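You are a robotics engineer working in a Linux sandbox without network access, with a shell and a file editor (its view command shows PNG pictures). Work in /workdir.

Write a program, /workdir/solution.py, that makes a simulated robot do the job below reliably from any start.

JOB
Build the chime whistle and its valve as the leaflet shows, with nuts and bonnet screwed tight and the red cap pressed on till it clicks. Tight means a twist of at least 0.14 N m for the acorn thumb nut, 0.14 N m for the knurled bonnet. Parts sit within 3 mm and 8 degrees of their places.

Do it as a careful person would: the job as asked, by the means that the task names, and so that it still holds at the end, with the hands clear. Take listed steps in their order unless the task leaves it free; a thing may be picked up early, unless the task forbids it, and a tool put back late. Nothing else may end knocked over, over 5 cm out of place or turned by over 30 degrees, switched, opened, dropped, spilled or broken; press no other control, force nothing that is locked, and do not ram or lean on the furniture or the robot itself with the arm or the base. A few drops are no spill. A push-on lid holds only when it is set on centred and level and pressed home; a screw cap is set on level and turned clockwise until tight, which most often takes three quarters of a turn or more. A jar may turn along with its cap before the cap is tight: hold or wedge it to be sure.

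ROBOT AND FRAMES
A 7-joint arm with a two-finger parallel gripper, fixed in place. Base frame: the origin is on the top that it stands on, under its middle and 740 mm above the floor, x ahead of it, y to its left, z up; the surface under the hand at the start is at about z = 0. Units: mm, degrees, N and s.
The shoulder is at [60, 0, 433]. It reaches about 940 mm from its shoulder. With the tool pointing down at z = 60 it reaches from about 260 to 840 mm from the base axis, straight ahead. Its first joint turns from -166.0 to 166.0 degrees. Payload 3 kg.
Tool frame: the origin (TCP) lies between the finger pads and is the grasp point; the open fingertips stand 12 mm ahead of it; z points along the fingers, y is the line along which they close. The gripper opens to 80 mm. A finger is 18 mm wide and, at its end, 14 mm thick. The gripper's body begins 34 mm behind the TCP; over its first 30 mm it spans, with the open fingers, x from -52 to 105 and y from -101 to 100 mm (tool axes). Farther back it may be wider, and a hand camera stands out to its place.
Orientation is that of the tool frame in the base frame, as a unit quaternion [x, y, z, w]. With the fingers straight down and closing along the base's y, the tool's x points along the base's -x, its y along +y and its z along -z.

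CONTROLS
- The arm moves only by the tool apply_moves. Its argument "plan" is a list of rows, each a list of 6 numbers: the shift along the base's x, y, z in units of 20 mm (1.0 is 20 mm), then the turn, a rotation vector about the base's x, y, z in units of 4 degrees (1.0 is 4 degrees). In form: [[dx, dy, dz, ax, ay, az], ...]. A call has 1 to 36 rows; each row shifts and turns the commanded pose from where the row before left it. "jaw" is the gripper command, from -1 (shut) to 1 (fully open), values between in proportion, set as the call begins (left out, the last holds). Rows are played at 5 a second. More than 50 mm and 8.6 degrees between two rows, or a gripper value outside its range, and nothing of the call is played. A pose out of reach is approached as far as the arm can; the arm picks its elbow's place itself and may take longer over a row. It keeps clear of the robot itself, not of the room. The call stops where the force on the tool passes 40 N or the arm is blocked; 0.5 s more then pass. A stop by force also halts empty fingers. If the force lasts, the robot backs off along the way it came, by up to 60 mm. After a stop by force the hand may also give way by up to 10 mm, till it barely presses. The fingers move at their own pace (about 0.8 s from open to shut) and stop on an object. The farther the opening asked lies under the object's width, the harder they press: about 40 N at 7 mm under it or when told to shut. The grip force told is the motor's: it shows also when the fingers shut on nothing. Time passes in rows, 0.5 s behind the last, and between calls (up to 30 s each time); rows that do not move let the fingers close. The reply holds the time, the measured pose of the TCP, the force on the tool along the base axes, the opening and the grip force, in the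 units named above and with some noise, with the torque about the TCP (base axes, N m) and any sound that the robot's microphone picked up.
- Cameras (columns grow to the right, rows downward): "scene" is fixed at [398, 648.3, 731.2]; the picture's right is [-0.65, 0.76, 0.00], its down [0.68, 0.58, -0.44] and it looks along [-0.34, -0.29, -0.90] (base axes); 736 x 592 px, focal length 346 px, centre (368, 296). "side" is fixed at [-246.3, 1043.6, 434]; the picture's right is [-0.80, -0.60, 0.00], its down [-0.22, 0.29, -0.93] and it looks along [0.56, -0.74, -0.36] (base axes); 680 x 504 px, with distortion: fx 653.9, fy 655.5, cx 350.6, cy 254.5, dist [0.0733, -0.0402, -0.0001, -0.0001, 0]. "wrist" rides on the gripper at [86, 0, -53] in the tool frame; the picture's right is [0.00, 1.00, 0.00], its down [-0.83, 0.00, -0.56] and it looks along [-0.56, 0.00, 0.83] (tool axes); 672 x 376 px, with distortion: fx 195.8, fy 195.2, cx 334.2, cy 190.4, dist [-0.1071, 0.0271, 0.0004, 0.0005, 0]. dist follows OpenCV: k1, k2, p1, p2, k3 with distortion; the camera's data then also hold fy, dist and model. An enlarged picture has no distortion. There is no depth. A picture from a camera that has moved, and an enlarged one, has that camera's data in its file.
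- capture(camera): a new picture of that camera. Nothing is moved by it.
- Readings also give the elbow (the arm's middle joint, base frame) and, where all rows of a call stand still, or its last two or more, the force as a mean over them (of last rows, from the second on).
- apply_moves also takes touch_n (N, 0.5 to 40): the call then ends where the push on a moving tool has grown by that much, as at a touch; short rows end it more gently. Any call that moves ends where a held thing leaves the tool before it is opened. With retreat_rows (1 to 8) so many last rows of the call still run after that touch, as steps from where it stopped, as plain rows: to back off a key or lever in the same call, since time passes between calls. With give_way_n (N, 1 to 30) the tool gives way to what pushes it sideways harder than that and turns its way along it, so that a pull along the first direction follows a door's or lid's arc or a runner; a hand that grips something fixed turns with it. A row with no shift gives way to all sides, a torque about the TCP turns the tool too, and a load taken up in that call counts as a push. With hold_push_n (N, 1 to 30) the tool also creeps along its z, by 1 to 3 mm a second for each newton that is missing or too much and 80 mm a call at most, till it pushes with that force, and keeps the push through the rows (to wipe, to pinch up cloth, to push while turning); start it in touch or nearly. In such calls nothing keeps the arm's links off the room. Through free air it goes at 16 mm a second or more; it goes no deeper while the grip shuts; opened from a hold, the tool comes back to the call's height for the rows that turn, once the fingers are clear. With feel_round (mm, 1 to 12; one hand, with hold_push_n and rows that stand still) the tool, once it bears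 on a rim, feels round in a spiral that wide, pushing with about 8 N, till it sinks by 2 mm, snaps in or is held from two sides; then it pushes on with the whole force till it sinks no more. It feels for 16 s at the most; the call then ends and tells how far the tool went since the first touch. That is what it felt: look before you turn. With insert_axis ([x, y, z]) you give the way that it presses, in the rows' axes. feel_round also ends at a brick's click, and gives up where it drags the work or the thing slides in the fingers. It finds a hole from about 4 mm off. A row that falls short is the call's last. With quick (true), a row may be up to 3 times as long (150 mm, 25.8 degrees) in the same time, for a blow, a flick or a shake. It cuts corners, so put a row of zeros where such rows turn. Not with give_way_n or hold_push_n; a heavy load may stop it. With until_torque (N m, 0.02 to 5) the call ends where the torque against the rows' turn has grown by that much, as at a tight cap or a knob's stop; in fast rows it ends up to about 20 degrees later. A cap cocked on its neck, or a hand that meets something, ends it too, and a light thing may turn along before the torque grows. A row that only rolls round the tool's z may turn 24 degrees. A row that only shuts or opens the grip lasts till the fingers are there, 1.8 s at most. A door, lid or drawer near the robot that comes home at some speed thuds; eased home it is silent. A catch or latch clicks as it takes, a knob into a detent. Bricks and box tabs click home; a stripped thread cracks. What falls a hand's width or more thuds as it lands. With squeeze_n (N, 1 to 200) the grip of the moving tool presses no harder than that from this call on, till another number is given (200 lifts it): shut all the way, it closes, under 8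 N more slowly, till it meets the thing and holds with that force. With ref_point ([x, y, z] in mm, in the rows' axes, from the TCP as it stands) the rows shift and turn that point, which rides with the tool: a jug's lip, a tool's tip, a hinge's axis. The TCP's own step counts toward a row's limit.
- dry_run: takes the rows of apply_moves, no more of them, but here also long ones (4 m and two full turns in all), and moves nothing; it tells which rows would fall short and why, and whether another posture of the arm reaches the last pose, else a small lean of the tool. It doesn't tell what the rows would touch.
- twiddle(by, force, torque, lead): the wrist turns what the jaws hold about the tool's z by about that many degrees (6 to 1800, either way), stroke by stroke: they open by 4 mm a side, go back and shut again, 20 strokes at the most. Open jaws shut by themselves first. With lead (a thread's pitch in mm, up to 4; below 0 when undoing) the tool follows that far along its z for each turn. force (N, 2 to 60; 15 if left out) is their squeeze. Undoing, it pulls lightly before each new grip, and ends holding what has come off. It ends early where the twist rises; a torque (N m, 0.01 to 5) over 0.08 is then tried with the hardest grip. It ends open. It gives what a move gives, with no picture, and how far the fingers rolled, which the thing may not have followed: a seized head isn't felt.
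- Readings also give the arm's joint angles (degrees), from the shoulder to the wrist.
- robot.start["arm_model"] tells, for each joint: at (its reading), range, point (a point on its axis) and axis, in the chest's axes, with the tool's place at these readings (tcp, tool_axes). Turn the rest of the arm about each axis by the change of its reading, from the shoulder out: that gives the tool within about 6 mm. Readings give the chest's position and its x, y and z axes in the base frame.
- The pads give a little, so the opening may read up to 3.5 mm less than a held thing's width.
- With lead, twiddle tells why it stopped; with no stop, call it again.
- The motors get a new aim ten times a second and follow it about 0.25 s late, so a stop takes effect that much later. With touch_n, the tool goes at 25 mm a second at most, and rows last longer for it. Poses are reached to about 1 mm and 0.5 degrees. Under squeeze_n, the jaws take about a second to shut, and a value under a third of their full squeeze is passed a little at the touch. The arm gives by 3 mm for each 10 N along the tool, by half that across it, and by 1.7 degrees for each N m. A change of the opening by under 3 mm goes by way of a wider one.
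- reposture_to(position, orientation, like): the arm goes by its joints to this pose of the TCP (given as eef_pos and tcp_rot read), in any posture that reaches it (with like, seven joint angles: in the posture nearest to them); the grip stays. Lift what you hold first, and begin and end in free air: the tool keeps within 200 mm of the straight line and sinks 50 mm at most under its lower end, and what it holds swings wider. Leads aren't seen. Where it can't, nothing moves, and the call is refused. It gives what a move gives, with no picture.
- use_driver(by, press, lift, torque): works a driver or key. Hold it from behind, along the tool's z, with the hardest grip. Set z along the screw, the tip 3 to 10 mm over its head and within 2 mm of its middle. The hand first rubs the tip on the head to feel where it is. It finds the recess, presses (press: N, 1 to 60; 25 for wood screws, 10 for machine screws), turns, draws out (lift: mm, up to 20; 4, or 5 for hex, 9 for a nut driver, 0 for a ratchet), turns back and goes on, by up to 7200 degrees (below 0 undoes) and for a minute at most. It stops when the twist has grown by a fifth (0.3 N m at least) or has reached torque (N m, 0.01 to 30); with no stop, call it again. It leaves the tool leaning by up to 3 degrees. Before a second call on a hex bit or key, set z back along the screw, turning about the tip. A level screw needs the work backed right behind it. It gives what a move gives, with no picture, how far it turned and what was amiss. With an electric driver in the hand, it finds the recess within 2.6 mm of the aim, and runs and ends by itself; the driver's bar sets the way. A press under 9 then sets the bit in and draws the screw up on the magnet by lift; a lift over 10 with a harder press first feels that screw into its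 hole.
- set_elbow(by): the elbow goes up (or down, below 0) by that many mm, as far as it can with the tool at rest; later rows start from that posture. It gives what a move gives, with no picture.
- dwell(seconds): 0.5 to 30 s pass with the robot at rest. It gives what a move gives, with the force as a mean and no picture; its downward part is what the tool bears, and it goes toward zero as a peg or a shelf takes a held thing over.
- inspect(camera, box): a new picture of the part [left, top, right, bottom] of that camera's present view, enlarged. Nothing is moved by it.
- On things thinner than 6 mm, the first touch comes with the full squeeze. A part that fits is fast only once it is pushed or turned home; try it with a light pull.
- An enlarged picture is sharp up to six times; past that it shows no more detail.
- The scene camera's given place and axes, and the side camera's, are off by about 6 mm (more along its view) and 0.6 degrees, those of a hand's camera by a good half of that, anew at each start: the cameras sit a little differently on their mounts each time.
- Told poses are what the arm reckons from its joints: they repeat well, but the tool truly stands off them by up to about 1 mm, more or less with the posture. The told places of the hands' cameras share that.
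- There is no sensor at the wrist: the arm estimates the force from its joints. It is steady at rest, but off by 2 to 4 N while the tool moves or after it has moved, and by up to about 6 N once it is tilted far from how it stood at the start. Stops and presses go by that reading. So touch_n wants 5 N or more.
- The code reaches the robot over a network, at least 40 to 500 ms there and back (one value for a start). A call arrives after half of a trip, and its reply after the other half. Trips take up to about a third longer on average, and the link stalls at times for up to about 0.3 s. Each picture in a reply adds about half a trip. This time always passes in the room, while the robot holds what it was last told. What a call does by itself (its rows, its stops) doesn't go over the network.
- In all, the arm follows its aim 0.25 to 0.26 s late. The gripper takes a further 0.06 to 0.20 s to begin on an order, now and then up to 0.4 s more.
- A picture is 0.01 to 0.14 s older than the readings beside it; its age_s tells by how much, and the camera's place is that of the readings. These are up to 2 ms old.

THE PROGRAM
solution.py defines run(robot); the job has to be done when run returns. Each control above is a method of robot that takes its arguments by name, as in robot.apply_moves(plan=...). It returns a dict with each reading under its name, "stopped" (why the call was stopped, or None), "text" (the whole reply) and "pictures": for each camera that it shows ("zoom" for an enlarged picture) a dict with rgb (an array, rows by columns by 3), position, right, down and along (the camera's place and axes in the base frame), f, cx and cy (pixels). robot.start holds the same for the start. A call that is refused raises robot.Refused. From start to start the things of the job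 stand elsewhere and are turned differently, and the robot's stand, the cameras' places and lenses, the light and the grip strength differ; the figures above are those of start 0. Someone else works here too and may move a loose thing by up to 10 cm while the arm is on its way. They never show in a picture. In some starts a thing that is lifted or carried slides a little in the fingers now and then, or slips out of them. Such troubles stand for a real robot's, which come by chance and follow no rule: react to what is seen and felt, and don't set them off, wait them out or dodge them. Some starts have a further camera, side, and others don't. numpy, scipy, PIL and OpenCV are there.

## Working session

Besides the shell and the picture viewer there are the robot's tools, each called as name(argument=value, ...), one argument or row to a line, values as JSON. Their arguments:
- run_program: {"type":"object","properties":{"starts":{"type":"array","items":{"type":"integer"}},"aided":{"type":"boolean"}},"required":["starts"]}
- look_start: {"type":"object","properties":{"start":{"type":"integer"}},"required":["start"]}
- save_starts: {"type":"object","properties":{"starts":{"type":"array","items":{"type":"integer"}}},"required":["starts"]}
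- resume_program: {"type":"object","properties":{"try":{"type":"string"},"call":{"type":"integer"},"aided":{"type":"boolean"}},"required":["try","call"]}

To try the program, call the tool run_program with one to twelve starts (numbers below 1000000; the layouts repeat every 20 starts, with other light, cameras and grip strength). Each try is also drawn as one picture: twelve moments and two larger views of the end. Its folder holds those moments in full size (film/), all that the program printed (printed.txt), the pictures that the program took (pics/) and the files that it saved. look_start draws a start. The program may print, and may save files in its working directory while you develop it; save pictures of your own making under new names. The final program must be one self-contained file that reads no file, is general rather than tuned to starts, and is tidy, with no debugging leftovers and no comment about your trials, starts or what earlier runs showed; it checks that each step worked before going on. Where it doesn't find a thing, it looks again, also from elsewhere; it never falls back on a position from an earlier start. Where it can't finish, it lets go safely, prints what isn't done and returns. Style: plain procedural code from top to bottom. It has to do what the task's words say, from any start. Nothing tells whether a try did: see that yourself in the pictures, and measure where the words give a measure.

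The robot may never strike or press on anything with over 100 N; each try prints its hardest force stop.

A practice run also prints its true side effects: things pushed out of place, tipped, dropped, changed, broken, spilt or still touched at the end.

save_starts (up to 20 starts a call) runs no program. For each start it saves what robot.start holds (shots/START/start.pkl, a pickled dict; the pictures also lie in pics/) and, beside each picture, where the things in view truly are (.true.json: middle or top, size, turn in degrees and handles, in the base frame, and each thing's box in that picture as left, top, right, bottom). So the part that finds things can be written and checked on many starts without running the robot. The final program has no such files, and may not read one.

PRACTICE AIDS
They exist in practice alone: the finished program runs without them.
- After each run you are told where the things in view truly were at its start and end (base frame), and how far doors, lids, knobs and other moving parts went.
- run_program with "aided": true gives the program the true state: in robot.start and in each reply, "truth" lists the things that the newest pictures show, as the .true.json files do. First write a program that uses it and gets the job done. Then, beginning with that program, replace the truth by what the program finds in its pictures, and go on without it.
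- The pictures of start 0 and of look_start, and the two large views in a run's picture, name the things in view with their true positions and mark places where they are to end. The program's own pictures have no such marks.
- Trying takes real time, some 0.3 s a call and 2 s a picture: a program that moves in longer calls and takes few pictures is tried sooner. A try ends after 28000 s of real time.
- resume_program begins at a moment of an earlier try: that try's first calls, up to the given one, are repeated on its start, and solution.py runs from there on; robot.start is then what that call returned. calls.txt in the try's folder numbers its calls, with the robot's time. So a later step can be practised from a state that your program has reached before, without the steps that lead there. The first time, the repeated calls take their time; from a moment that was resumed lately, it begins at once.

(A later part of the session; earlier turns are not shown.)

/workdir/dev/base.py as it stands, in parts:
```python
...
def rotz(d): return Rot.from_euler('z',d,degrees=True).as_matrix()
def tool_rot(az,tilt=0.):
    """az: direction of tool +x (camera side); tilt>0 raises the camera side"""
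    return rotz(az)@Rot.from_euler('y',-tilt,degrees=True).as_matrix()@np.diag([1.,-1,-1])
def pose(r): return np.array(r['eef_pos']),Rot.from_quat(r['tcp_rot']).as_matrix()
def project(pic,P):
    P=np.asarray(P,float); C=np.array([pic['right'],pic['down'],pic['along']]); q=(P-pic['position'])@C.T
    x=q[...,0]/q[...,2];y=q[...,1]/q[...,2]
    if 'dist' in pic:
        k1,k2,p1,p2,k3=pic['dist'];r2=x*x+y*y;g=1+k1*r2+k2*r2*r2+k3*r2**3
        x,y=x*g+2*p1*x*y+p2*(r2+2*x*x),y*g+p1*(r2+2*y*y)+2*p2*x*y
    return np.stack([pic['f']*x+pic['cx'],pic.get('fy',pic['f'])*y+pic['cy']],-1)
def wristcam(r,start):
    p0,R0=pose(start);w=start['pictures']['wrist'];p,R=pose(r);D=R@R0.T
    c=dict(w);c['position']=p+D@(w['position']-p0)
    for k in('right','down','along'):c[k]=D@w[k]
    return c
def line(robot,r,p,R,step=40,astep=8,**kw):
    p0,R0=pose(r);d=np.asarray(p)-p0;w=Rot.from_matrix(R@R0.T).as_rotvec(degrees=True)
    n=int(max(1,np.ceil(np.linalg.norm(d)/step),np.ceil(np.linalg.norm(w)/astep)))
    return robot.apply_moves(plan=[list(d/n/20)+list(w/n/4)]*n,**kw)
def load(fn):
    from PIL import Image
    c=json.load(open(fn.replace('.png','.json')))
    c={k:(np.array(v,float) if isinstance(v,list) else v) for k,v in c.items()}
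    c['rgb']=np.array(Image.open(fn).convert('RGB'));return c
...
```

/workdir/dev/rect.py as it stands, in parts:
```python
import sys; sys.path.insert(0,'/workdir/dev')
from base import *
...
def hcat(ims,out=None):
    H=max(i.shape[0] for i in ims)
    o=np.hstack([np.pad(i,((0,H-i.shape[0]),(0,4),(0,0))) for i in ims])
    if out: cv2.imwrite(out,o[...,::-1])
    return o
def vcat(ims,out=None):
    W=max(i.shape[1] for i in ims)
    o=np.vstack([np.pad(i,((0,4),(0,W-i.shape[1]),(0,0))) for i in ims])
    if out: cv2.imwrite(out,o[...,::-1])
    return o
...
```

View /workdir/pics/a.png

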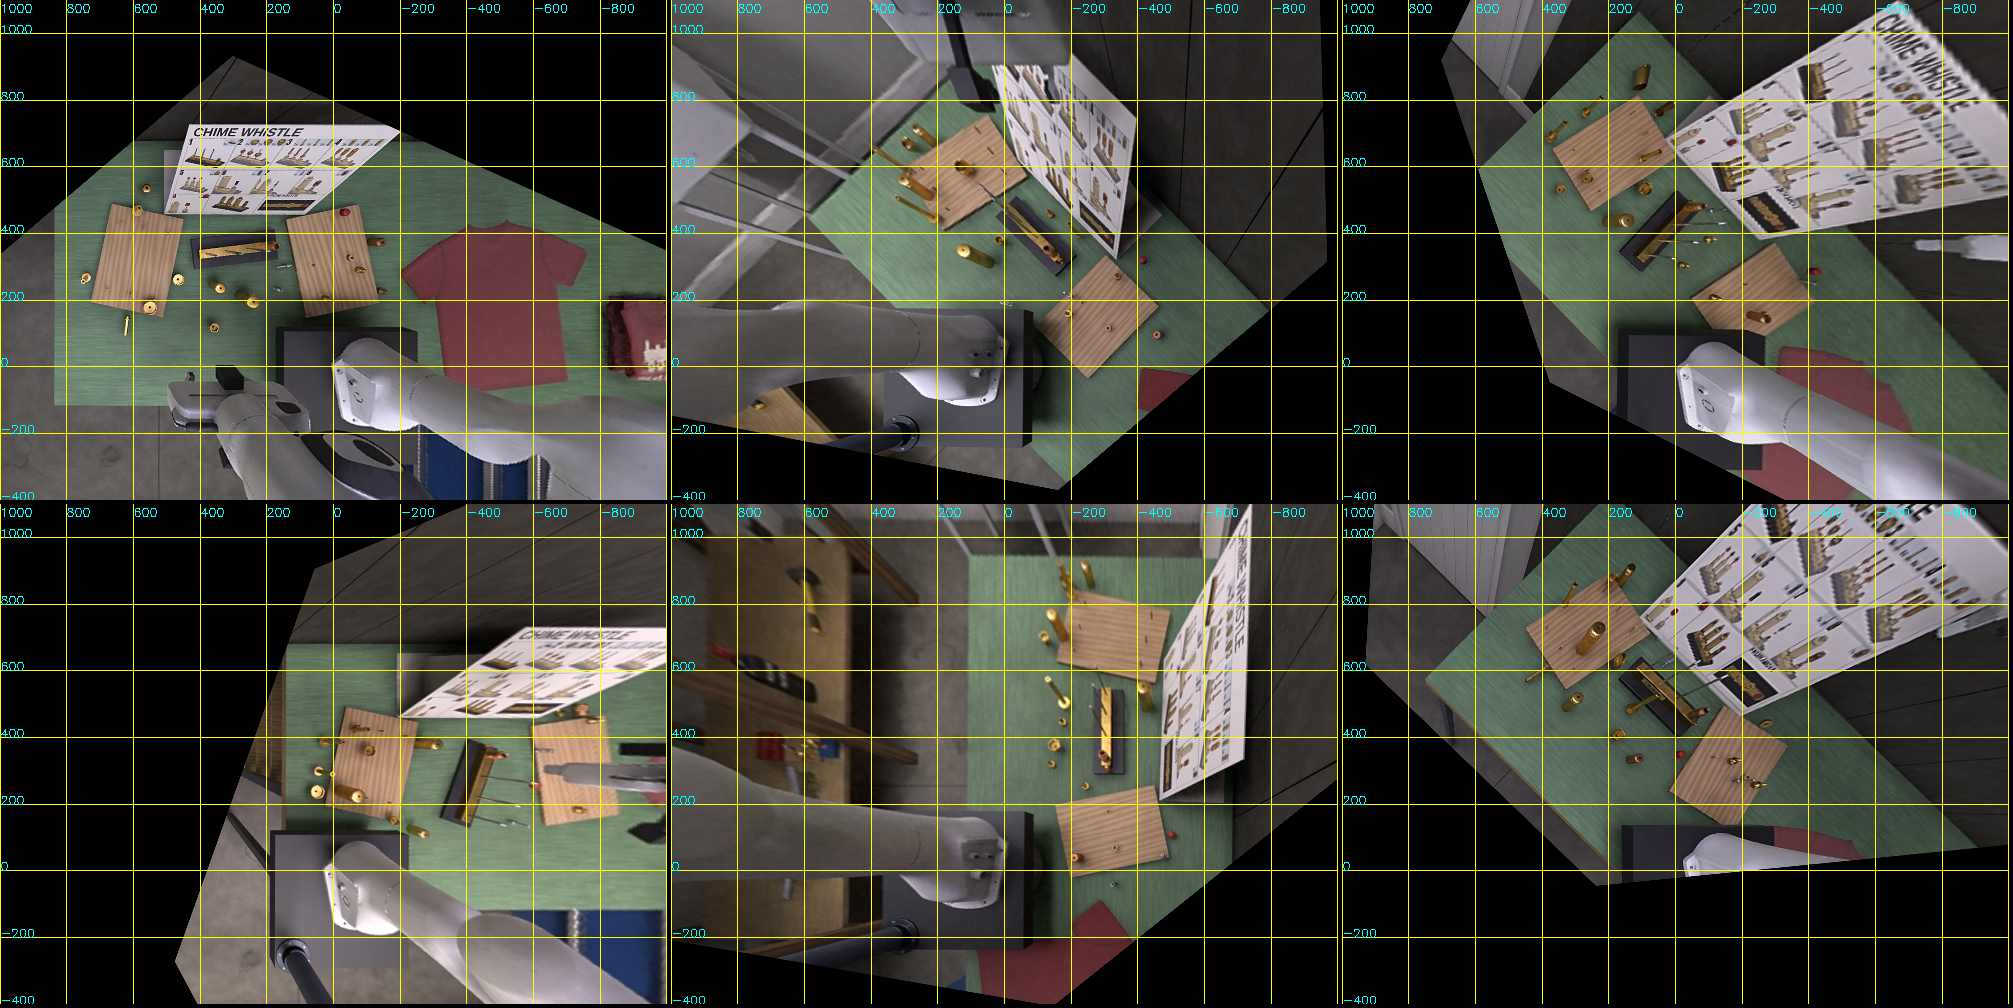

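```bash
cd /workdir; cat > dev/kin.py <<'E'
import numpy as np
SHOULDER = np.array([60.0, 0.0, 433.0])
LIMITS = np.array([[-164, 164], [-99, 99], [-164, 164], [6, 174], [-164, 164], [-33, 179], [-209, 119]], float)
LINKS = [(0, 0, 0), (0, 0, -90), (0, 316, 90), (82.5, 0, 90), (-82.5, 384, -90), (0, 0, 90), (88, 0, 90)]
JOINT_SIGN = np.array([1, 1, 1, -1, 1, -1, 1])
JOINT_ZERO = np.array([0, 0, 0, 0, 0, 180, 180])
FLANGE = 207.0

def turn(axis, degrees):
    a = np.radians(np.asarray(degrees, float))
    i, j = (axis + 1) % 3, (axis + 2) % 3
    m = np.zeros(a.shape + (3, 3))
    m[..., axis, axis] = 1
    m[..., i, i] = m[..., j, j] = np.cos(a)
    m[..., j, i] = np.sin(a)
    m[..., i, j] = -np.sin(a)
    return m

def forward(joints):
    angles = np.asarray(joints, float) * JOINT_SIGN + JOINT_ZERO
    p = np.broadcast_to(SHOULDER, angles.shape[:-1] + (3,))
    R = np.broadcast_to(np.eye(3), angles.shape[:-1] + (3, 3))
    points, frames = [], []
    for k, (a, d, twist) in enumerate(LINKS):
        p = p + a * R[..., 0]
        R = R @ turn(0, twist) @ turn(2, angles[..., k])
        p = p + d * R[..., 2]
        points.append(p)
        frames.append(R)
    points.append(p + FLANGE * R[..., 2])
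    frames.append(R)
    return np.stack(points, -2), np.stack(frames, -3)

def inverse(p, R, last=np.arange(-207.0, 118.0, 3.0)):
    R6 = R @ turn(2, -(last + 180)) @ turn(0, -90)
    wrist = p - FLANGE * R[:, 2] - 88 * R6[..., 0]
    back = np.einsum('nji,nj->ni', R6, SHOULDER - wrist)
    upper, lower = np.hypot(316, 82.5), np.hypot(384, 82.5)
    with np.errstate(invalid='ignore'):
        inner = np.arccos((upper ** 2 + lower ** 2 - (back ** 2).sum(1)) / (2 * upper * lower))
        q4 = inner + np.arctan2(82.5, 316) + np.arctan2(82.5, 384) - np.pi
        q4 = q4 - 2 * (np.arctan2(82.5, 316) + np.arctan2(82.5, 384))
        across = 82.5 - 82.5 * np.cos(q4) - 316 * np.sin(q4)
        along = -384 + 82.5 * np.sin(q4) - 316 * np.cos(q4)
        spread = np.arccos(along / np.hypot(back[:, 0], back[:, 1]))
    found = []
    for side in (1, -1):
        q6 = np.arctan2(back[:, 0], back[:, 1]) + side * spread
        R5 = R6 @ turn(2, -np.degrees(q6)) @ turn(0, -90)
        local = np.einsum('nji,nj->ni', R5, SHOULDER - wrist)
        q5 = np.arctan2(-local[:, 1] * np.sign(across), local[:, 0] * np.sign(across))
        R3 = R5 @ turn(2, -np.degrees(q5)) @ turn(0, 90) @ turn(2, -np.degrees(q4)) @ turn(0, -90)
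        for flip in (1, -1):
            q1 = np.arctan2(flip * R3[:, 1, 2], flip * R3[:, 0, 2])
            q2 = flip * np.arccos(np.clip(R3[:, 2, 2], -1, 1))
            q3 = np.arctan2(flip * R3[:, 2, 1], -flip * R3[:, 2, 0])
            q = np.degrees(np.stack([q1, q2, q3, -q4, q5, np.pi - q6], 1))
            found.append(np.column_stack([(q + 180) % 360 - 180, last]))
    found = np.vstack(found)
    return found[np.all((found > LIMITS[:, 0]) & (found < LIMITS[:, 1]), 1)]
if __name__=='__main__':
    import time
    np.set_printoptions(precision=2,suppress=True)
    for q in ([82.15,2.73,.99,144.83,-.08,32.46,83.23],[-20.5, 13.6, 72.4, 148.9, 153.2, -29.8, -149.2],[75.8, 55.0, -2.6, 63.3, 2.5, 62.0, -1.0]):
        P,F=forward(q);print(P[-1],P[3])
        print(inverse(P[-1],F[-1],np.array([q[6]])))
        t=time.time();s=inverse(P[-1],F[-1]);print(len(s),time.time()-t,np.abs(forward(s)[0][:,-1]-P[-1]).max() if len(s) else 0)
E
python3 dev/kin.py
```

```text
[114.98 457.71 257.86] [ 71.9   96.73 744.71]
[[ 82.15   2.73   0.99 144.83  -0.08  32.46  83.23]]
37 0.0006468296051025391 1.0089706847793423e-12
[257.71 189.71 230.2 ] [179.85  39.14 734.27]
[[ -20.5   13.6   72.4  148.9  153.2  -29.8 -149.2]
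 [ 159.5  -13.6 -107.6  148.9  153.2  -29.8 -149.2]]
35 0.0005099773406982422 5.115907697472721e-13
[269.7  741.38 230.2 ] [138.72 295.85 546.74]
[[75.8 55.  -2.6 63.3  2.5 62.  -1. ]]
25 0.0007448196411132812 8.526512829121202e-13
```

```bash
cd /workdir; cat > solution.py <<'E'
import sys; sys.path.insert(0,'/workdir/dev')
from base import *
from kin import *
def run(robot):
    t0=time.time(); st=robot.start; T=st['truth']; S={'r':st}; log=[]
    def go(p,R):
        qs=inverse(np.array(p,float),R)
        if not len(qs): print('noik',p); return False
        m=np.minimum(qs-LIMITS[:,0],LIMITS[:,1]-qs).min(1)
        el=forward(qs)[0][:,3,2]
        c=np.abs(qs-S['r']['joint angles']).sum(1)*.1+np.abs(qs[:,2])+np.abs(qs[:,4])*.5+np.maximum(0,10-m)*5
        q=qs[c.argmin()]
        try: S['r']=r=robot.reposture_to(position=list(map(float,p)),orientation=Rot.from_matrix(R).as_quat().tolist(),like=q.tolist())
        except robot.Refused as e: print('refused',p,e); return False
        print('go',np.round(p,1),r['eef_pos'],q.round(),r['joint angles'],r['stopped'],r['time'])
        return True
    def pic(tag,cam,box=None):
        r=robot.capture(camera=cam) if box is None else robot.inspect(camera=cam,box=[int(x) for x in box])
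        p=list(r['pictures'].values())[0]; p=dict(p); p['tag']=tag; p['cam']=cam; p['tool']=pose(S['r']); p['q']=S['r']['joint angles'];p['opening']=S['r']['opening']; log.append(p); return p
    def zoom(tag,cam,P):
        c=wristcam(S['r'],st) if cam=='wrist' else st['pictures'][cam]
        u=project(c,P);H,W=c['rgb'].shape[:2]
        b=[max(0,u[:,0].min()),max(0,u[:,1].min()),min(W,u[:,0].max()),min(H,u[:,1].max())]
        try: pic(tag,cam,b)
        except robot.Refused as e: print('refused',e,b)
    cube=np.array([(1,0,0),(-1,0,0),(0,1,0),(0,-1,0),(0,0,1),(0,0,-1)])
    az=[np.degrees(np.arctan2(t['centre'][1],t['centre'][0]-60)) for t in T]
    lo,hi=min(az)+10,max(az)-10
    for k,a in enumerate(np.linspace(lo,hi,4)):
        for o in ((180,0) if k%2==0 else (0,180)):
            rr=450 if o else 400
            if go(SHOULDER*[1,1,0]+rotz(a)@[rr,0,0]+[0,0,330],tool_rot(a+o+(0 if o else 0),0)):
                pic('wide','wrist')
                for b in ([80,0,340,146],[330,0,590,146],[80,140,340,286],[330,140,590,286]): pic('tile','wrist',b)
    m=[t for t in T if 'manif' in t['name']][0]; M=rotz(m['yaw']);O=np.array(m['centre'])*[1,1,0]
    if abs(st['eef_pos'][0]-114.9)<2:
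        for a,x,z in ((180,-60,175),(180,20,180),(180,85,180),(230,20,200),(100,0,200),(90,-60,170),(45,85,180),(0,0,200)):
            if go(O+M@[x,0,z],tool_rot(a+7)):
                zoom('man','wrist',O+np.array([[i,j,k] for i in(-125,125) for j in(-45,45) for k in(0,)]+[[-85,0,115],[22,0,143]])@M.T)
                zoom('manz','wrist',O+M@[x,0,{-60:115,20:130,85:60,0:130}[x]]+cube*(35 if x!=85 else 20))
        for a in (-52,38,128,218):
            if go([115,458,200],tool_rot(a)): zoom('hand','side',np.array([115,458,280])+cube*125); zoom('hand','scene',np.array([115,458,280])+cube*125)
        go([115,458,200],tool_rot(180))
        for j in (1,0,-.5,-1):
            S['r']=robot.apply_moves(plan=[[0]*6]*3,jaw=j); print(j,S['r']['opening'])
            zoom('fing','wrist',pose(S['r'])[0]+cube*[20,20+20*(j+1),20]);
            zoom('fing','side',pose(S['r'])[0]+[0,0,15]+cube*45)
        for d in ([10,0,0],[0,10,0],[0,0,-30],[-20,-20,0]):
            p=np.array(S['r']['eef_pos'])+d
            for k in range(4):
                S['r']=r=line(robot,S['r'],p,tool_rot(180)); print(d,k,(np.array(r['eef_pos'])-p).round(2),Rot.from_matrix(pose(r)[1]@tool_rot(180).T).as_rotvec(degrees=True).round(2),r['force'],r['time'])
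    pickle.dump(log,open('log.pkl','wb'))
    print('real',time.time()-t0)
E
```

```text
(no output)
```

run_program(
  starts=[0,8,11,13,5,18],
  aided=true,
)

```text
start 0: the program ran to its end; ended at 109 s after 113 calls; force stops 0; side effects: none; picture: runs/005_start0/film.png
truly, at the start (base frame, mm): whistle manifold middle [354.0, 301.0, 70.0], turned -83.0 degrees; small steam chamber middle [125.0, 365.0, 11.0], turned 69.0 degrees; small whistle spindle middle [127.0, 622.0, 9.0], turned 82.0 degrees; small whistle bell middle [529.0, 566.0, 23.0], turned 33.0 degrees; middle steam chamber middle [265.0, 470.0, 11.0], turned 145.0 degrees; middle whistle spindle middle [269.0, 742.0, 35.0], turned 119.0 degrees; middle whistle bell middle [249.0, 362.0, 29.0], turned -115.0 degrees; large steam chamber middle [185.0, 554.0, 21.0], turned 106.0 degrees; large whistle spindle middle [468.0, 591.0, 52.0], turned 167.0 degrees; large whistle bell middle [215.0, 278.0, 36.0], turned -34.0 degrees; valve spring middle [238.0, 175.0, 15.0], turned 52.0 degrees; valve plunger middle [304.0, 152.0, 6.0], turned -159.0 degrees; acorn thumb nut middle [295.0, -64.0, 23.0], turned -150.0 degrees; acorn thumb nut middle [231.0, -138.0, 13.0], turned -129.0 degrees; acorn thumb nut middle [209.0, 36.0, 23.0], turned 102.0 degrees; knurled bonnet middle [377.0, -113.0, 17.0], turned -97.0 degrees
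truly, at the end (base frame, mm): whistle manifold middle [354.0, 301.0, 70.0], turned -83.0 degrees; small steam chamber middle [125.0, 365.0, 11.0], turned 69.0 degrees; small whistle spindle middle [127.0, 622.0, 9.0], turned 82.0 degrees; small whistle bell middle [529.0, 566.0, 23.0], turned 33.0 degrees; middle steam chamber middle [265.0, 470.0, 11.0], turned 145.0 degrees; middle whistle spindle middle [269.0, 742.0, 35.0], turned 119.0 degrees; middle whistle bell middle [249.0, 362.0, 29.0], turned -115.0 degrees; large steam chamber middle [185.0, 554.0, 21.0], turned 106.0 degrees; large whistle spindle middle [468.0, 591.0, 52.0], turned 167.0 degrees; large whistle bell middle [215.0, 278.0, 36.0], turned -34.0 degrees; valve spring middle [238.0, 175.0, 15.0], turned 52.0 degrees; valve plunger middle [304.0, 152.0, 6.0], turned -159.0 degrees; acorn thumb nut middle [295.0, -64.0, 23.0], turned -150.0 degrees; acorn thumb nut middle [231.0, -138.0, 13.0], turned -129.0 degrees; acorn thumb nut middle [209.0, 36.0, 23.0], turned 102.0 degrees; knurled bonnet middle [377.0, -113.0, 17.0], turned -97.0 degrees
 5.   8. 155.  -2.  20. -12.] [36.3, 5.6, 6.8, 154.5, -1.4, 20.1, -12.5] None 48.6
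go [354. 301. 200.] [354.3, 301.1, 199.9] [ 53.   7.  -7. 152.   2.  21. 117.] [49.7, 6.9, -3.8, 152.3, 1.2, 20.8, 117.7] None 53.0
go [346.7 360.6 170. ] [347.0, 360.9, 170.6] [ 97.  23. -40. 142.  37.  24. 108.] [95.6, 22.2, -38.5, 142.4, 35.3, 23.8, 109.5] None 55.6
go [364.4 216.6 180. ] [364.7, 216.5, 179.8] [  41.    6.   -5.  160.    2.   14. -198.] [35.4, 5.6, 0.1, 160.4, 0.6, 14.2, -196.9] None 64.2
go [354. 301. 200.] [353.4, 301.1, 199.3] [  44.    7.    1.  152.   -0.   21. -141.] [45.8, 7.0, 0.0, 152.4, 0.2, 20.8, -141.4] None 67.0
go [115 458 200] [115.0, 458.6, 199.9] [ 84.  12.  -0. 145.   0.  24. -45.] [81.1, 11.7, 1.9, 144.6, -1.5, 23.8, -43.7] None 70.7
go [115 458 200] [114.8, 458.3, 199.8] [  84.   12.   -0.  145.    0.   24. -135.] [80.0, 11.6, 2.9, 144.9, -1.9, 23.3, -133.6] None 74.2
go [115 458 200] [115.5, 458.2, 200.3] [  23.   22.   55.  143.  -38.   30. -198.] [23.3, 21.8, 54.6, 142.8, -38.3, 29.4, -197.9] None 77.2
go [115 458 200] [114.6, 458.2, 200.2] [ 84.  12.  -0. 145.   0.  24.  45.] [82.3, 11.6, 0.8, 144.7, -0.8, 23.8, 45.9] None 84.3
go [115 458 200] [114.9, 458.3, 200.0] [ 81.  12.   2. 145.  -1.  24.  84.] [81.5, 11.6, 1.6, 144.8, -0.8, 23.5, 83.8] None 86.7
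1 80.1
0 39.9
-0.5 20.1
-1 0.0
[10, 0, 0] 0 [-0.2 -0.3 -0.2] [0.   0.11 0.11] [-0.7, -0.1, 0.1] 96.0
[10, 0, 0] 1 [0.2 0.5 0. ] [0.   0.   0.11] [-0.8, -0.2, 0.2] 96.9
[10, 0, 0] 2 [-0.4 -0.2 -0.1] [ 0.    0.   -0.34] [0.3, 0.5, 0.4] 97.8
[10, 0, 0] 3 [0.5 0.4 0.1] [0.   0.   0.11] [-0.9, 0.6, -0.3] 98.7
[0, 10, 0] 0 [ 0.3 -0.5  0.4] [-0.11  0.    0.11] [-0.7, 0.0, -0.2] 99.6
[0, 10, 0] 1 [-0.3 -0.1  0.4] [0.   0.   0.11] [-0.5, -1.0, -0.2] 100.5
[0, 10, 0] 2 [-0.2  0.1 -1. ] [ 0.    0.   -0.46] [-0.8, -1.2, 0.0] 101.3
[0, 10, 0] 3 [-0.1  0.   0.4] [0.   0.   0.11] [-0.9, -0.7, 0.0] 102.2
[0, 0, -30] 0 [ 0.6  0.1 -0.3] [0.   0.   0.11] [-0.7, -0.5, 1.0] 103.2
[0, 0, -30] 1 [-0.4 -0.3  0.3] [0.   0.   0.11] [-0.5, 0.2, 0.0] 104.0
[0, 0, -30] 2 [ 0.4 -0.1 -0.1] [0.   0.   0.11] [-1.2, 0.3, -0.2] 104.9
[0, 0, -30] 3 [0. 0. 0.] [ 0.    0.   -0.46] [-1.5, 0.6, 0.1] 105.8
[-20, -20, 0] 0 [-0.4  0.   0.6] [ 0.11 -0.11  0.11] [-0.1, 2.0, -0.2] 106.7
[-20, -20, 0] 1 [-0.2  0.   0.3] [0.   0.   0.11] [-0.3, 2.1, -0.2] 107.6
[-20, -20, 0] 2 [ 0.2 -0.2 -1. ] [0.   0.   0.11] [-0.7, 1.2, 0.1] 108.4
[-20, -20, 0] 3 [-0.1  0.1  0.3] [0.   0.   0.11] [-0.6, 1.5, -0.5] 109.3
real 202.2409930229187

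start 8: the program ran to its end; ended at 34 s after 48 calls; force stops 0; side effects: none; picture: runs/005_start8/film.png
truly, at the start (base frame, mm): whistle manifold middle [283.0, 354.0, 70.0], turned 17.0 degrees; small steam chamber middle [140.0, 558.0, 11.0], turned 109.0 degrees; small whistle spindle middle [198.0, 515.0, 29.0], turned 79.0 degrees; small whistle bell middle [238.0, 507.0, 23.0], turned 177.0 degrees; middle steam chamber middle [151.0, 751.0, 11.0], turned -41.0 degrees; middle whistle spindle middle [275.0, 693.0, 45.0], turned 74.0 degrees; middle whistle bell middle [112.0, 628.0, 29.0], turned -51.0 degrees; large steam chamber middle [500.0, 652.0, 11.0], turned -63.0 degrees; large whistle spindle middle [420.0, 774.0, 52.0], turned -156.0 degrees; large whistle bell middle [414.0, 516.0, 36.0], turned 54.0 degrees; valve spring middle [491.0, 107.0, 6.0], turned 110.0 degrees; valve plunger middle [300.0, 229.0, 22.0], turned -59.0 degrees; acorn thumb nut middle [403.0, -12.0, 13.0], turned -132.0 degrees; acorn thumb nut middle [224.0, 73.0, 23.0], turned -11.0 degrees; acorn thumb nut middle [285.0, 140.0, 23.0], turned -74.0 degrees; knurled bonnet middle [347.0, -35.0, 13.0], turned 13.0 degrees
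truly, at the end (base frame, mm): whistle manifold middle [283.0, 354.0, 70.0], turned 17.0 degrees; small steam chamber middle [140.0, 558.0, 11.0], turned 109.0 degrees; small whistle spindle middle [198.0, 515.0, 29.0], turned 79.0 degrees; small whistle bell middle [238.0, 507.0, 23.0], turned 177.0 degrees; middle steam chamber middle [151.0, 751.0, 11.0], turned -41.0 degrees; middle whistle spindle middle [275.0, 693.0, 45.0], turned 74.0 degrees; middle whistle bell middle [112.0, 628.0, 29.0], turned -51.0 degrees; large steam chamber middle [500.0, 652.0, 11.0], turned -63.0 degrees; large whistle spindle middle [420.0, 774.0, 52.0], turned -156.0 degrees; large whistle bell middle [414.0, 516.0, 36.0], turned 54.0 degrees; valve spring middle [491.0, 107.0, 6.0], turned 110.0 degrees; valve plunger middle [300.0, 229.0, 22.0], turned -59.0 degrees; acorn thumb nut middle [403.0, -12.0, 13.0], turned -132.0 degrees; acorn thumb nut middle [224.0, 73.0, 23.0], turned -11.0 degrees; acorn thumb nut middle [285.0, 140.0, 23.0], turned -74.0 degrees; knurled bonnet middle [347.0, -35.0, 13.0], turned 13.0 degrees
go [509.4  23.9 330. ] [509.5, 23.4, 330.2] [  3.  -8.   0. 144.   0.  44.   0.] [4.1, -8.1, -1.1, 144.4, -0.2, 43.8, 0.1] None 1.7
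go [459.4  21.3 330. ] [459.4, 21.5, 330.3] [   3.  -17.   -0.  153.    0.   43. -180.] [5.4, -16.7, -2.4, 153.3, -1.0, 43.5, -179.2] None 7.5
go [416.  182.3 330. ] [415.9, 182.5, 330.1] [  27.  -17.   -0.  153.    0.   43. -180.] [27.6, -16.6, -0.4, 153.2, -0.3, 43.6, -179.7] None 9.8
go [460.5 205.1 330. ] [460.4, 204.8, 330.4] [ 27.  -8.   0. 144.   0.  44.   0.] [21.6, -8.2, 5.6, 144.3, 1.1, 44.0, -1.0] None 15.6
go [342.  350.7 330. ] [342.4, 349.9, 330.2] [ 51.  -8.   0. 144.   0.  44.   0.] [50.4, -8.2, 0.7, 144.4, 0.2, 43.8, -0.5] None 18.7
go [310.7 311.7 330. ] [310.5, 312.1, 330.1] [  51.  -17.   -0.  153.    0.   43. -180.] [52.4, -16.7, -1.2, 153.2, -0.5, 43.5, -179.3] None 25.3
go [161.7 386.8 330. ] [161.5, 386.4, 330.1] [  75.  -17.   -0.  153.    0.   43. -180.] [74.7, -16.7, 0.6, 153.3, 0.1, 43.5, -180.2] None 27.6
go [174.4 435.2 330. ] [174.2, 435.4, 329.6] [ 75.  -8.   0. 144.   0.  44.   0.] [68.7, -8.0, 6.7, 144.3, 1.3, 43.8, -0.8] None 33.4
real 94.14129328727722

start 11: the program ran to its end; ended at 47 s after 48 calls; force stops 0; side effects: none; picture: runs/005_start11/film.png
truly, at the start (base frame, mm): whistle manifold middle [358.0, -75.0, 70.0], turned -134.0 degrees; small steam chamber middle [565.0, 290.0, 21.0], turned 164.0 degrees; small whistle spindle middle [596.0, 95.0, 39.0], turned 142.0 degrees; small whistle bell middle [745.0, 9.0, 13.0], turned 34.0 degrees; middle steam chamber middle [528.0, 228.0, 21.0], turned -51.0 degrees; middle whistle spindle middle [716.0, 173.0, 35.0], turned -150.0 degrees; middle whistle bell middle [310.0, 25.0, 29.0], turned 7.0 degrees; large steam chamber middle [393.0, 184.0, 14.0], turned -70.0 degrees; large whistle spindle middle [405.0, 260.0, 12.0], turned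 36.0 degrees; large whistle bell middle [633.0, 299.0, 18.0], turned 130.0 degrees; valve spring middle [206.0, -499.0, 15.0], turned -110.0 degrees; valve plunger middle [108.0, -437.0, 22.0], turned -111.0 degrees; acorn thumb nut middle [253.0, -57.0, 13.0], turned 161.0 degrees; acorn thumb nut middle [32.0, -283.0, 23.0], turned -131.0 degrees; acorn thumb nut middle [380.0, -221.0, 13.0], turned 28.0 degrees; knurled bonnet middle [218.0, -182.0, 17.0], turned 100.0 degrees
truly, at the end (base frame, mm): whistle manifold middle [358.0, -75.0, 70.0], turned -134.0 degrees; small steam chamber middle [565.0, 290.0, 21.0], turned 164.0 degrees; small whistle spindle middle [596.0, 95.0, 39.0], turned 142.0 degrees; small whistle bell middle [745.0, 9.0, 13.0], turned 34.0 degrees; middle steam chamber middle [528.0, 228.0, 21.0], turned -51.0 degrees; middle whistle spindle middle [716.0, 173.0, 35.0], turned -150.0 degrees; middle whistle bell middle [310.0, 25.0, 29.0], turned 7.0 degrees; large steam chamber middle [393.0, 184.0, 14.0], turned -70.0 degrees; large whistle spindle middle [405.0, 260.0, 12.0], turned 36.0 degrees; large whistle bell middle [633.0, 299.0, 18.0], turned 130.0 degrees; valve spring middle [206.0, -499.0, 15.0], turned -110.0 degrees; valve plunger middle [108.0, -437.0, 22.0], turned -111.0 degrees; acorn thumb nut middle [253.0, -57.0, 13.0], turned 161.0 degrees; acorn thumb nut middle [32.0, -283.0, 23.0], turned -131.0 degrees; acorn thumb nut middle [380.0, -221.0, 13.0], turned 28.0 degrees; knurled bonnet middle [218.0, -182.0, 17.0], turned 100.0 degrees
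go [  94.1 -448.7  330. ] [93.6, -449.0, 330.4] [-86.  -8.   0. 144.   0.  44.   0.] [-80.9, -8.2, -4.9, 144.4, -0.9, 43.7, 0.8] None 3.3
go [  90.3 -398.8  330. ] [90.2, -398.6, 329.7] [ -86.  -17.   -0.  153.    0.   43. -180.] [-81.3, -16.7, -4.6, 153.3, -1.8, 43.5, -178.7] None 10.4
go [ 327.1 -297.7  330. ] [327.5, -297.4, 330.4] [ -48.  -17.   -0.  153.    0.   43. -180.] [-45.8, -16.7, -2.2, 153.2, -1.3, 43.7, -178.9] None 14.5
go [ 360.5 -334.9  330. ] [360.6, -335.3, 329.9] [-48.  -8.   0. 144.   0.  44.   0.] [-53.2, -8.1, 5.2, 144.2, 0.7, 43.9, -0.4] None 21.7
go [502.4 -82.4 330. ] [502.5, -81.6, 329.9] [-11.  -8.   0. 144.   0.  44.   0.] [-10.5, -8.1, 0.0, 144.4, -0.2, 43.7, 0.5] None 25.8
go [453.2 -73.2 330. ] [453.0, -73.0, 330.1] [ -11.  -17.   -0.  153.    0.   43. -180.] [-7.2, -16.9, -3.4, 153.4, -1.8, 43.3, -178.7] None 33.0
go [416.4 181.6 330. ] [415.8, 181.9, 329.7] [  27.  -17.    0.  153.    0.   43. -180.] [27.4, -16.7, -0.3, 153.4, -0.2, 43.3, -179.9] None 37.2
go [460.9 204.3 330. ] [461.2, 204.2, 330.0] [ 27.  -8.   0. 144.   0.  44.   0.] [22.7, -8.1, 4.3, 144.3, 0.9, 43.8, -0.4] None 44.4
real 111.63627767562866

start 13: the program ran to its end; ended at 37 s after 48 calls; force stops 0; side effects: none; picture: runs/005_start13/film.png
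truly, at the start (base frame, mm): whistle manifold middle [263.0, -400.0, 70.0], turned -19.0 degrees; small steam chamber middle [158.0, -162.0, 21.0], turned 168.0 degrees; small whistle spindle middle [421.0, -52.0, 39.0], turned 94.0 degrees; small whistle bell middle [125.0, -234.0, 23.0], turned 169.0 degrees; middle steam chamber middle [361.0, -88.0, 21.0], turned 119.0 degrees; middle whistle spindle middle [299.0, 47.0, 35.0], turned -141.0 degrees; middle whistle bell middle [380.0, -254.0, 29.0], turned 177.0 degrees; large steam chamber middle [240.0, 57.0, 11.0], turned -88.0 degrees; large whistle spindle middle [387.0, 28.0, 42.0], turned -6.0 degrees; large whistle bell middle [242.0, -16.0, 46.0], turned -20.0 degrees; valve spring middle [362.0, -601.0, 25.0], turned 25.0 degrees; valve plunger middle [148.0, -530.0, 22.0], turned -20.0 degrees; acorn thumb nut middle [450.0, -755.0, 23.0], turned -144.0 degrees; acorn thumb nut middle [187.0, -715.0, 23.0], turned 87.0 degrees; acorn thumb nut middle [478.0, -667.0, 8.0], turned 82.0 degrees; knurled bonnet middle [483.0, -724.0, 13.0], turned 96.0 degrees
truly, at the end (base frame, mm): whistle manifold middle [263.0, -400.0, 70.0], turned -19.0 degrees; small steam chamber middle [158.0, -162.0, 21.0], turned 168.0 degrees; small whistle spindle middle [421.0, -52.0, 39.0], turned 94.0 degrees; small whistle bell middle [125.0, -234.0, 23.0], turned 169.0 degrees; middle steam chamber middle [361.0, -88.0, 21.0], turned 119.0 degrees; middle whistle spindle middle [299.0, 47.0, 35.0], turned -141.0 degrees; middle whistle bell middle [380.0, -254.0, 29.0], turned 177.0 degrees; large steam chamber middle [240.0, 57.0, 11.0], turned -88.0 degrees; large whistle spindle middle [387.0, 28.0, 42.0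], turned -6.0 degrees; large whistle bell middle [242.0, -16.0, 46.0], turned -20.0 degrees; valve spring middle [362.0, -601.0, 25.0], turned 25.0 degrees; valve plunger middle [148.0, -530.0, 22.0], turned -20.0 degrees; acorn thumb nut middle [450.0, -755.0, 23.0], turned -144.0 degrees; acorn thumb nut middle [187.0, -715.0, 23.0], turned 87.0 degrees; acorn thumb nut middle [478.0, -667.0, 8.0], turned 82.0 degrees; knurled bonnet middle [483.0, -724.0, 13.0], turned 96.0 degrees
go [ 209.7 -424.4  330. ] [209.2, -424.8, 330.5] [-71.  -8.   0. 144.   0.  44.   0.] [-67.2, -8.1, -3.6, 144.3, -0.3, 43.9, -0.1] None 1.9
go [ 193.  -377.2  330. ] [193.0, -376.9, 330.4] [ -71.  -17.   -0.  153.    0.   43. -180.] [-65.9, -17.0, -4.8, 153.5, -2.1, 43.1, -178.5] None 8.1
go [ 345.2 -280.5  330. ] [345.1, -279.8, 330.1] [ -45.  -17.   -0.  153.    0.   43. -180.] [-41.8, -16.8, -2.6, 153.4, -1.6, 43.2, -178.9] None 10.9
go [ 380.8 -315.5  330. ] [380.7, -315.5, 330.1] [-45.  -8.  -0. 144.  -0.  44.   0.] [-46.3, -8.1, 1.7, 144.3, 0.5, 44.0, -0.7] None 17.1
go [ 486.8 -142.6  330. ] [486.8, -141.8, 329.8] [-18.  -8.  -0. 144.   0.  44.   0.] [-18.1, -8.1, -0.3, 144.3, -0.1, 44.0, 0.1] None 19.8
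go [ 439.4 -126.8  330. ] [440.0, -126.9, 330.7] [ -18.  -17.   -0.  153.    0.   43. -180.] [-18.6, -16.7, 0.2, 153.3, -0.2, 43.3, -179.6] None 26.1
go [456.5  52.7 330. ] [456.7, 53.5, 329.8] [   8.  -17.   -0.  153.    0.   43. -180.] [7.3, -16.6, 0.4, 153.2, 0.3, 43.4, -180.1] None 29.1
go [506.1  59.3 330. ] [505.9, 59.4, 330.4] [  8.  -8.  -0. 144.   0.  44.   0.] [5.0, -8.2, 2.5, 144.5, 0.8, 43.7, -0.7] None 35.3
real 96.48723292350769

start 5: the program ran to its end; ended at 38 s after 48 calls; force stops 0; side effects: none; picture: runs/005_start5/film.png
truly, at the start (base frame, mm): whistle manifold middle [405.0, -308.0, 70.0], turned -180.0 degrees; small steam chamber middle [673.0, -122.0, 11.0], turned 141.0 degrees; small whistle spindle middle [659.0, -522.0, 29.0], turned 108.0 degrees; small whistle bell middle [852.0, -250.0, 23.0], turned -102.0 degrees; middle steam chamber middle [358.0, -153.0, 11.0], turned 108.0 degrees; middle whistle spindle middle [799.0, -200.0, 45.0], turned -155.0 degrees; middle whistle bell middle [682.0, -173.0, 39.0], turned -86.0 degrees; large steam chamber middle [842.0, -183.0, 11.0], turned -139.0 degrees; large whistle spindle middle [491.0, -175.0, 42.0], turned -66.0 degrees; large whistle bell middle [487.0, -419.0, 36.0], turned -36.0 degrees; valve spring middle [-45.0, -327.0, 15.0], turned 78.0 degrees; valve plunger middle [40.0, -469.0, 32.0], turned -110.0 degrees; acorn thumb nut middle [433.0, -171.0, 13.0], turned -8.0 degrees; acorn thumb nut middle [307.0, -139.0, 13.0], turned 55.0 degrees; acorn thumb nut middle [243.0, -240.0, 13.0], turned -35.0 degrees; knurled bonnet middle [31.0, -224.0, 27.0], turned 13.0 degrees
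truly, at the end (base frame, mm): whistle manifold middle [405.0, -308.0, 70.0], turned -180.0 degrees; small steam chamber middle [673.0, -122.0, 11.0], turned 141.0 degrees; small whistle spindle middle [659.0, -522.0, 29.0], turned 108.0 degrees; small whistle bell middle [852.0, -250.0, 23.0], turned -102.0 degrees; middle steam chamber middle [358.0, -153.0, 11.0], turned 108.0 degrees; middle whistle spindle middle [799.0, -200.0, 45.0], turned -155.0 degrees; middle whistle bell middle [682.0, -173.0, 39.0], turned -86.0 degrees; large steam chamber middle [842.0, -183.0, 11.0], turned -139.0 degrees; large whistle spindle middle [491.0, -175.0, 42.0], turned -66.0 degrees; large whistle bell middle [487.0, -419.0, 36.0], turned -36.0 degrees; valve spring middle [-45.0, -327.0, 15.0], turned 78.0 degrees; valve plunger middle [40.0, -469.0, 32.0], turned -110.0 degrees; acorn thumb nut middle [433.0, -171.0, 13.0], turned -8.0 degrees; acorn thumb nut middle [307.0, -139.0, 13.0], turned 55.0 degrees; acorn thumb nut middle [243.0, -240.0, 13.0], turned -35.0 degrees; knurled bonnet middle [31.0, -224.0, 27.0], turned 13.0 degrees
go [  -1.1 -445.8  330. ] [-1.2, -445.7, 330.1] [-98.  -8.   0. 144.   0.  44.   0.] [-92.7, -8.3, -5.2, 144.5, -0.9, 43.5, 0.8] None 3.9
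go [   5.7 -396.3  330. ] [5.4, -396.5, 329.9] [ -98.  -17.    0.  153.    0.   43. -180.] [-99.6, -16.6, 1.8, 153.2, 0.8, 43.6, -180.5] None 10.0
go [ 181.7 -381.   330. ] [182.0, -381.1, 329.9] [ -72.  -17.   -0.  153.    0.   43. -180.] [-69.5, -16.7, -2.8, 153.2, -1.2, 43.6, -179.0] None 12.8
go [ 196.9 -428.7  330. ] [196.6, -428.3, 330.3] [-72.  -8.  -0. 144.   0.  44.   0.] [-76.5, -8.2, 4.3, 144.4, 0.6, 43.9, -0.6] None 18.8
go [ 368.2 -327.9  330. ] [368.4, -327.4, 330.3] [-47.  -8.   0. 144.   0.  44.   0.] [-45.7, -8.1, -1.1, 144.3, -0.2, 44.0, 0.1] None 21.6
go [ 334.  -291.5  330. ] [333.8, -291.8, 330.4] [ -47.  -17.    0.  153.    0.   43. -180.] [-43.4, -16.8, -3.5, 153.4, -1.9, 43.3, -178.4] None 27.8
go [ 432.8 -145.   330. ] [432.8, -144.6, 329.8] [ -21.  -17.    0.  153.    0.   43. -180.] [-20.1, -16.8, -1.2, 153.4, -0.4, 43.2, -179.7] None 30.4
go [ 479.4 -163.1  330. ] [479.4, -163.0, 329.8] [-21.  -8.   0. 144.   0.  44.   0.] [-23.0, -8.1, 1.8, 144.4, 0.3, 43.7, 0.0] None 36.5
real 92.3158688545227

start 18: the program ran to its end; ended at 34 s after 48 calls; force stops 0; side effects: none; picture: runs/005_start18/film.png
truly, at the start (base frame, mm): whistle manifold middle [516.0, 49.0, 70.0], turned -135.0 degrees; small steam chamber middle [848.0, 202.0, 21.0], turned 67.0 degrees; small whistle spindle middle [789.0, 333.0, 39.0], turned 3.0 degrees; small whistle bell middle [861.0, 162.0, 23.0], turned -101.0 degrees; middle steam chamber middle [401.0, 180.0, 11.0], turned -137.0 degrees; middle whistle spindle middle [587.0, 415.0, 10.0], turned -149.0 degrees; middle whistle bell middle [492.0, 321.0, 29.0], turned 87.0 degrees; large steam chamber middle [623.0, 177.0, 13.0], turned -65.0 degrees; large whistle spindle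 middle [483.0, 131.0, 42.0], turned -15.0 degrees; large whistle bell middle [658.0, 281.0, 46.0], turned -118.0 degrees; valve spring middle [616.0, 29.0, 15.0], turned 132.0 degrees; valve plunger middle [266.0, -159.0, 32.0], turned -138.0 degrees; acorn thumb nut middle [254.0, -220.0, 23.0], turned -4.0 degrees; acorn thumb nut middle [324.0, -152.0, 23.0], turned -19.0 degrees; acorn thumb nut middle [440.0, -260.0, 8.0], turned -130.0 degrees; knurled bonnet middle [332.0, 132.0, 17.0], turned 5.0 degrees
truly, at the end (base frame, mm): whistle manifold middle [516.0, 49.0, 70.0], turned -135.0 degrees; small steam chamber middle [848.0, 202.0, 21.0], turned 67.0 degrees; small whistle spindle middle [789.0, 333.0, 39.0], turned 3.0 degrees; small whistle bell middle [861.0, 162.0, 23.0], turned -101.0 degrees; middle steam chamber middle [401.0, 180.0, 11.0], turned -137.0 degrees; middle whistle spindle middle [587.0, 415.0, 10.0], turned -149.0 degrees; middle whistle bell middle [492.0, 321.0, 29.0], turned 87.0 degrees; large steam chamber middle [623.0, 177.0, 13.0], turned -65.0 degrees; large whistle spindle middle [483.0, 131.0, 42.0], turned -15.0 degrees; large whistle bell middle [658.0, 281.0, 46.0], turned -118.0 degrees; valve spring middle [616.0, 29.0, 15.0], turned 132.0 degrees; valve plunger middle [266.0, -159.0, 32.0], turned -138.0 degrees; acorn thumb nut middle [254.0, -220.0, 23.0], turned -4.0 degrees; acorn thumb nut middle [324.0, -152.0, 23.0], turned -19.0 degrees; acorn thumb nut middle [440.0, -260.0, 8.0], turned -130.0 degrees; knurled bonnet middle [332.0, 132.0, 17.0], turned 5.0 degrees
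go [ 411.7 -280.7  330. ] [411.5, -280.1, 329.9] [-39.  -8.   0. 144.   0.  44.   0.] [-37.3, -8.3, -1.2, 144.6, -0.2, 43.5, 0.2] None 1.4
go [ 372.6 -249.5  330. ] [372.8, -249.2, 330.2] [ -39.  -17.   -0.  153.    0.   43. -180.] [-35.0, -16.9, -3.6, 153.4, -1.9, 43.2, -178.4] None 7.3
go [ 443.9 -112.4  330. ] [443.7, -112.0, 329.8] [ -16.  -17.   -0.  153.    0.   43. -180.] [-18.0, -16.7, 1.8, 153.4, 0.6, 43.3, -180.5] None 9.6
go [ 491.9 -126.5  330. ] [491.7, -126.9, 329.7] [-16.  -8.   0. 144.   0.  44.   0.] [-19.9, -8.1, 3.6, 144.3, 0.6, 44.0, -0.5] None 15.4
go [507.6  46.6 330. ] [507.5, 46.8, 329.9] [  6.  -8.   0. 144.   0.  44.   0.] [4.6, -8.2, 1.4, 144.5, 0.2, 43.5, 0.0] None 18.4
go [457.8  41.5 330. ] [457.6, 41.6, 330.4] [   6.  -17.   -0.  153.    0.   43. -180.] [8.1, -16.7, -2.2, 153.1, -1.0, 43.8, -179.2] None 25.1
go [412.5 189.1 330. ] [412.2, 189.2, 330.2] [  28.  -17.   -0.  153.    0.   43. -180.] [28.9, -16.7, -0.7, 153.3, -0.4, 43.5, -179.8] None 27.3
go [456.5 212.8 330. ] [456.3, 212.7, 330.1] [ 28.  -8.  -0. 144.   0.  44.   0.] [26.4, -8.2, 1.9, 144.4, 0.6, 43.9, -0.6] None 33.2
real 97.28231859207153
```

```bash
cd /workdir; ls runs; grep -h -E "refused|noik|real" runs/005*/printed.txt | cut -c1-200; df -h /workdir
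```

```text
002_start0
003_start0
004_start0
004_start11
004_start16
004_start8
005_start0
005_start11
005_start13
005_start18
005_start5
005_start8
real 202.2409930229187
real 111.63627767562866
real 96.48723292350769
real 97.28231859207153
real 92.3158688545227
real 94.14129328727722
Filesystem      Size  Used Avail Use% Mounted on
/dev/vda        252G  1.9G   80G   3% /
```

```bash
cd /workdir; python3 - <<'E'
import sys; sys.path.insert(0,'/workdir/dev')
from rect import *
L=pickle.load(open('runs/005_start0/log.pkl','rb'))
g=lambda t:[p['rgb'] for p in L if p['tag']==t]
print([(t,len(g(t))) for t in ('wide','tile','man','manz','hand','fing')])
h=g('hand');f=g('fing');rs=lambda i,s=.7:cv2.resize(i,None,fx=s,fy=s,interpolation=cv2.INTER_AREA)
vcat([hcat([rs(i) for i in h[0::2]]),hcat([rs(i) for i in f[0::2]]),hcat([rs(i) for i in f[1::2]])],'pics/a.png')
L=pickle.load(open('runs/005_start8/log.pkl','rb'))
t=g('tile');w=g('wide')
vcat([hcat([rs(i) for i in w[:4]]),hcat([rs(i) for i in t[0:2]+t[16:18]]),hcat([rs(i) for i in t[2:4]+t[18:20]]),hcat([rs(i) for i in t[4:6]+t[20:22]]),hcat([rs(i) for i in t[6:8]+t[22:24]])],'pics/b.png')
E
```

```text
[('wide', 8), ('tile', 32), ('man', 8), ('manz', 8), ('hand', 8), ('fing', 8)]
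```

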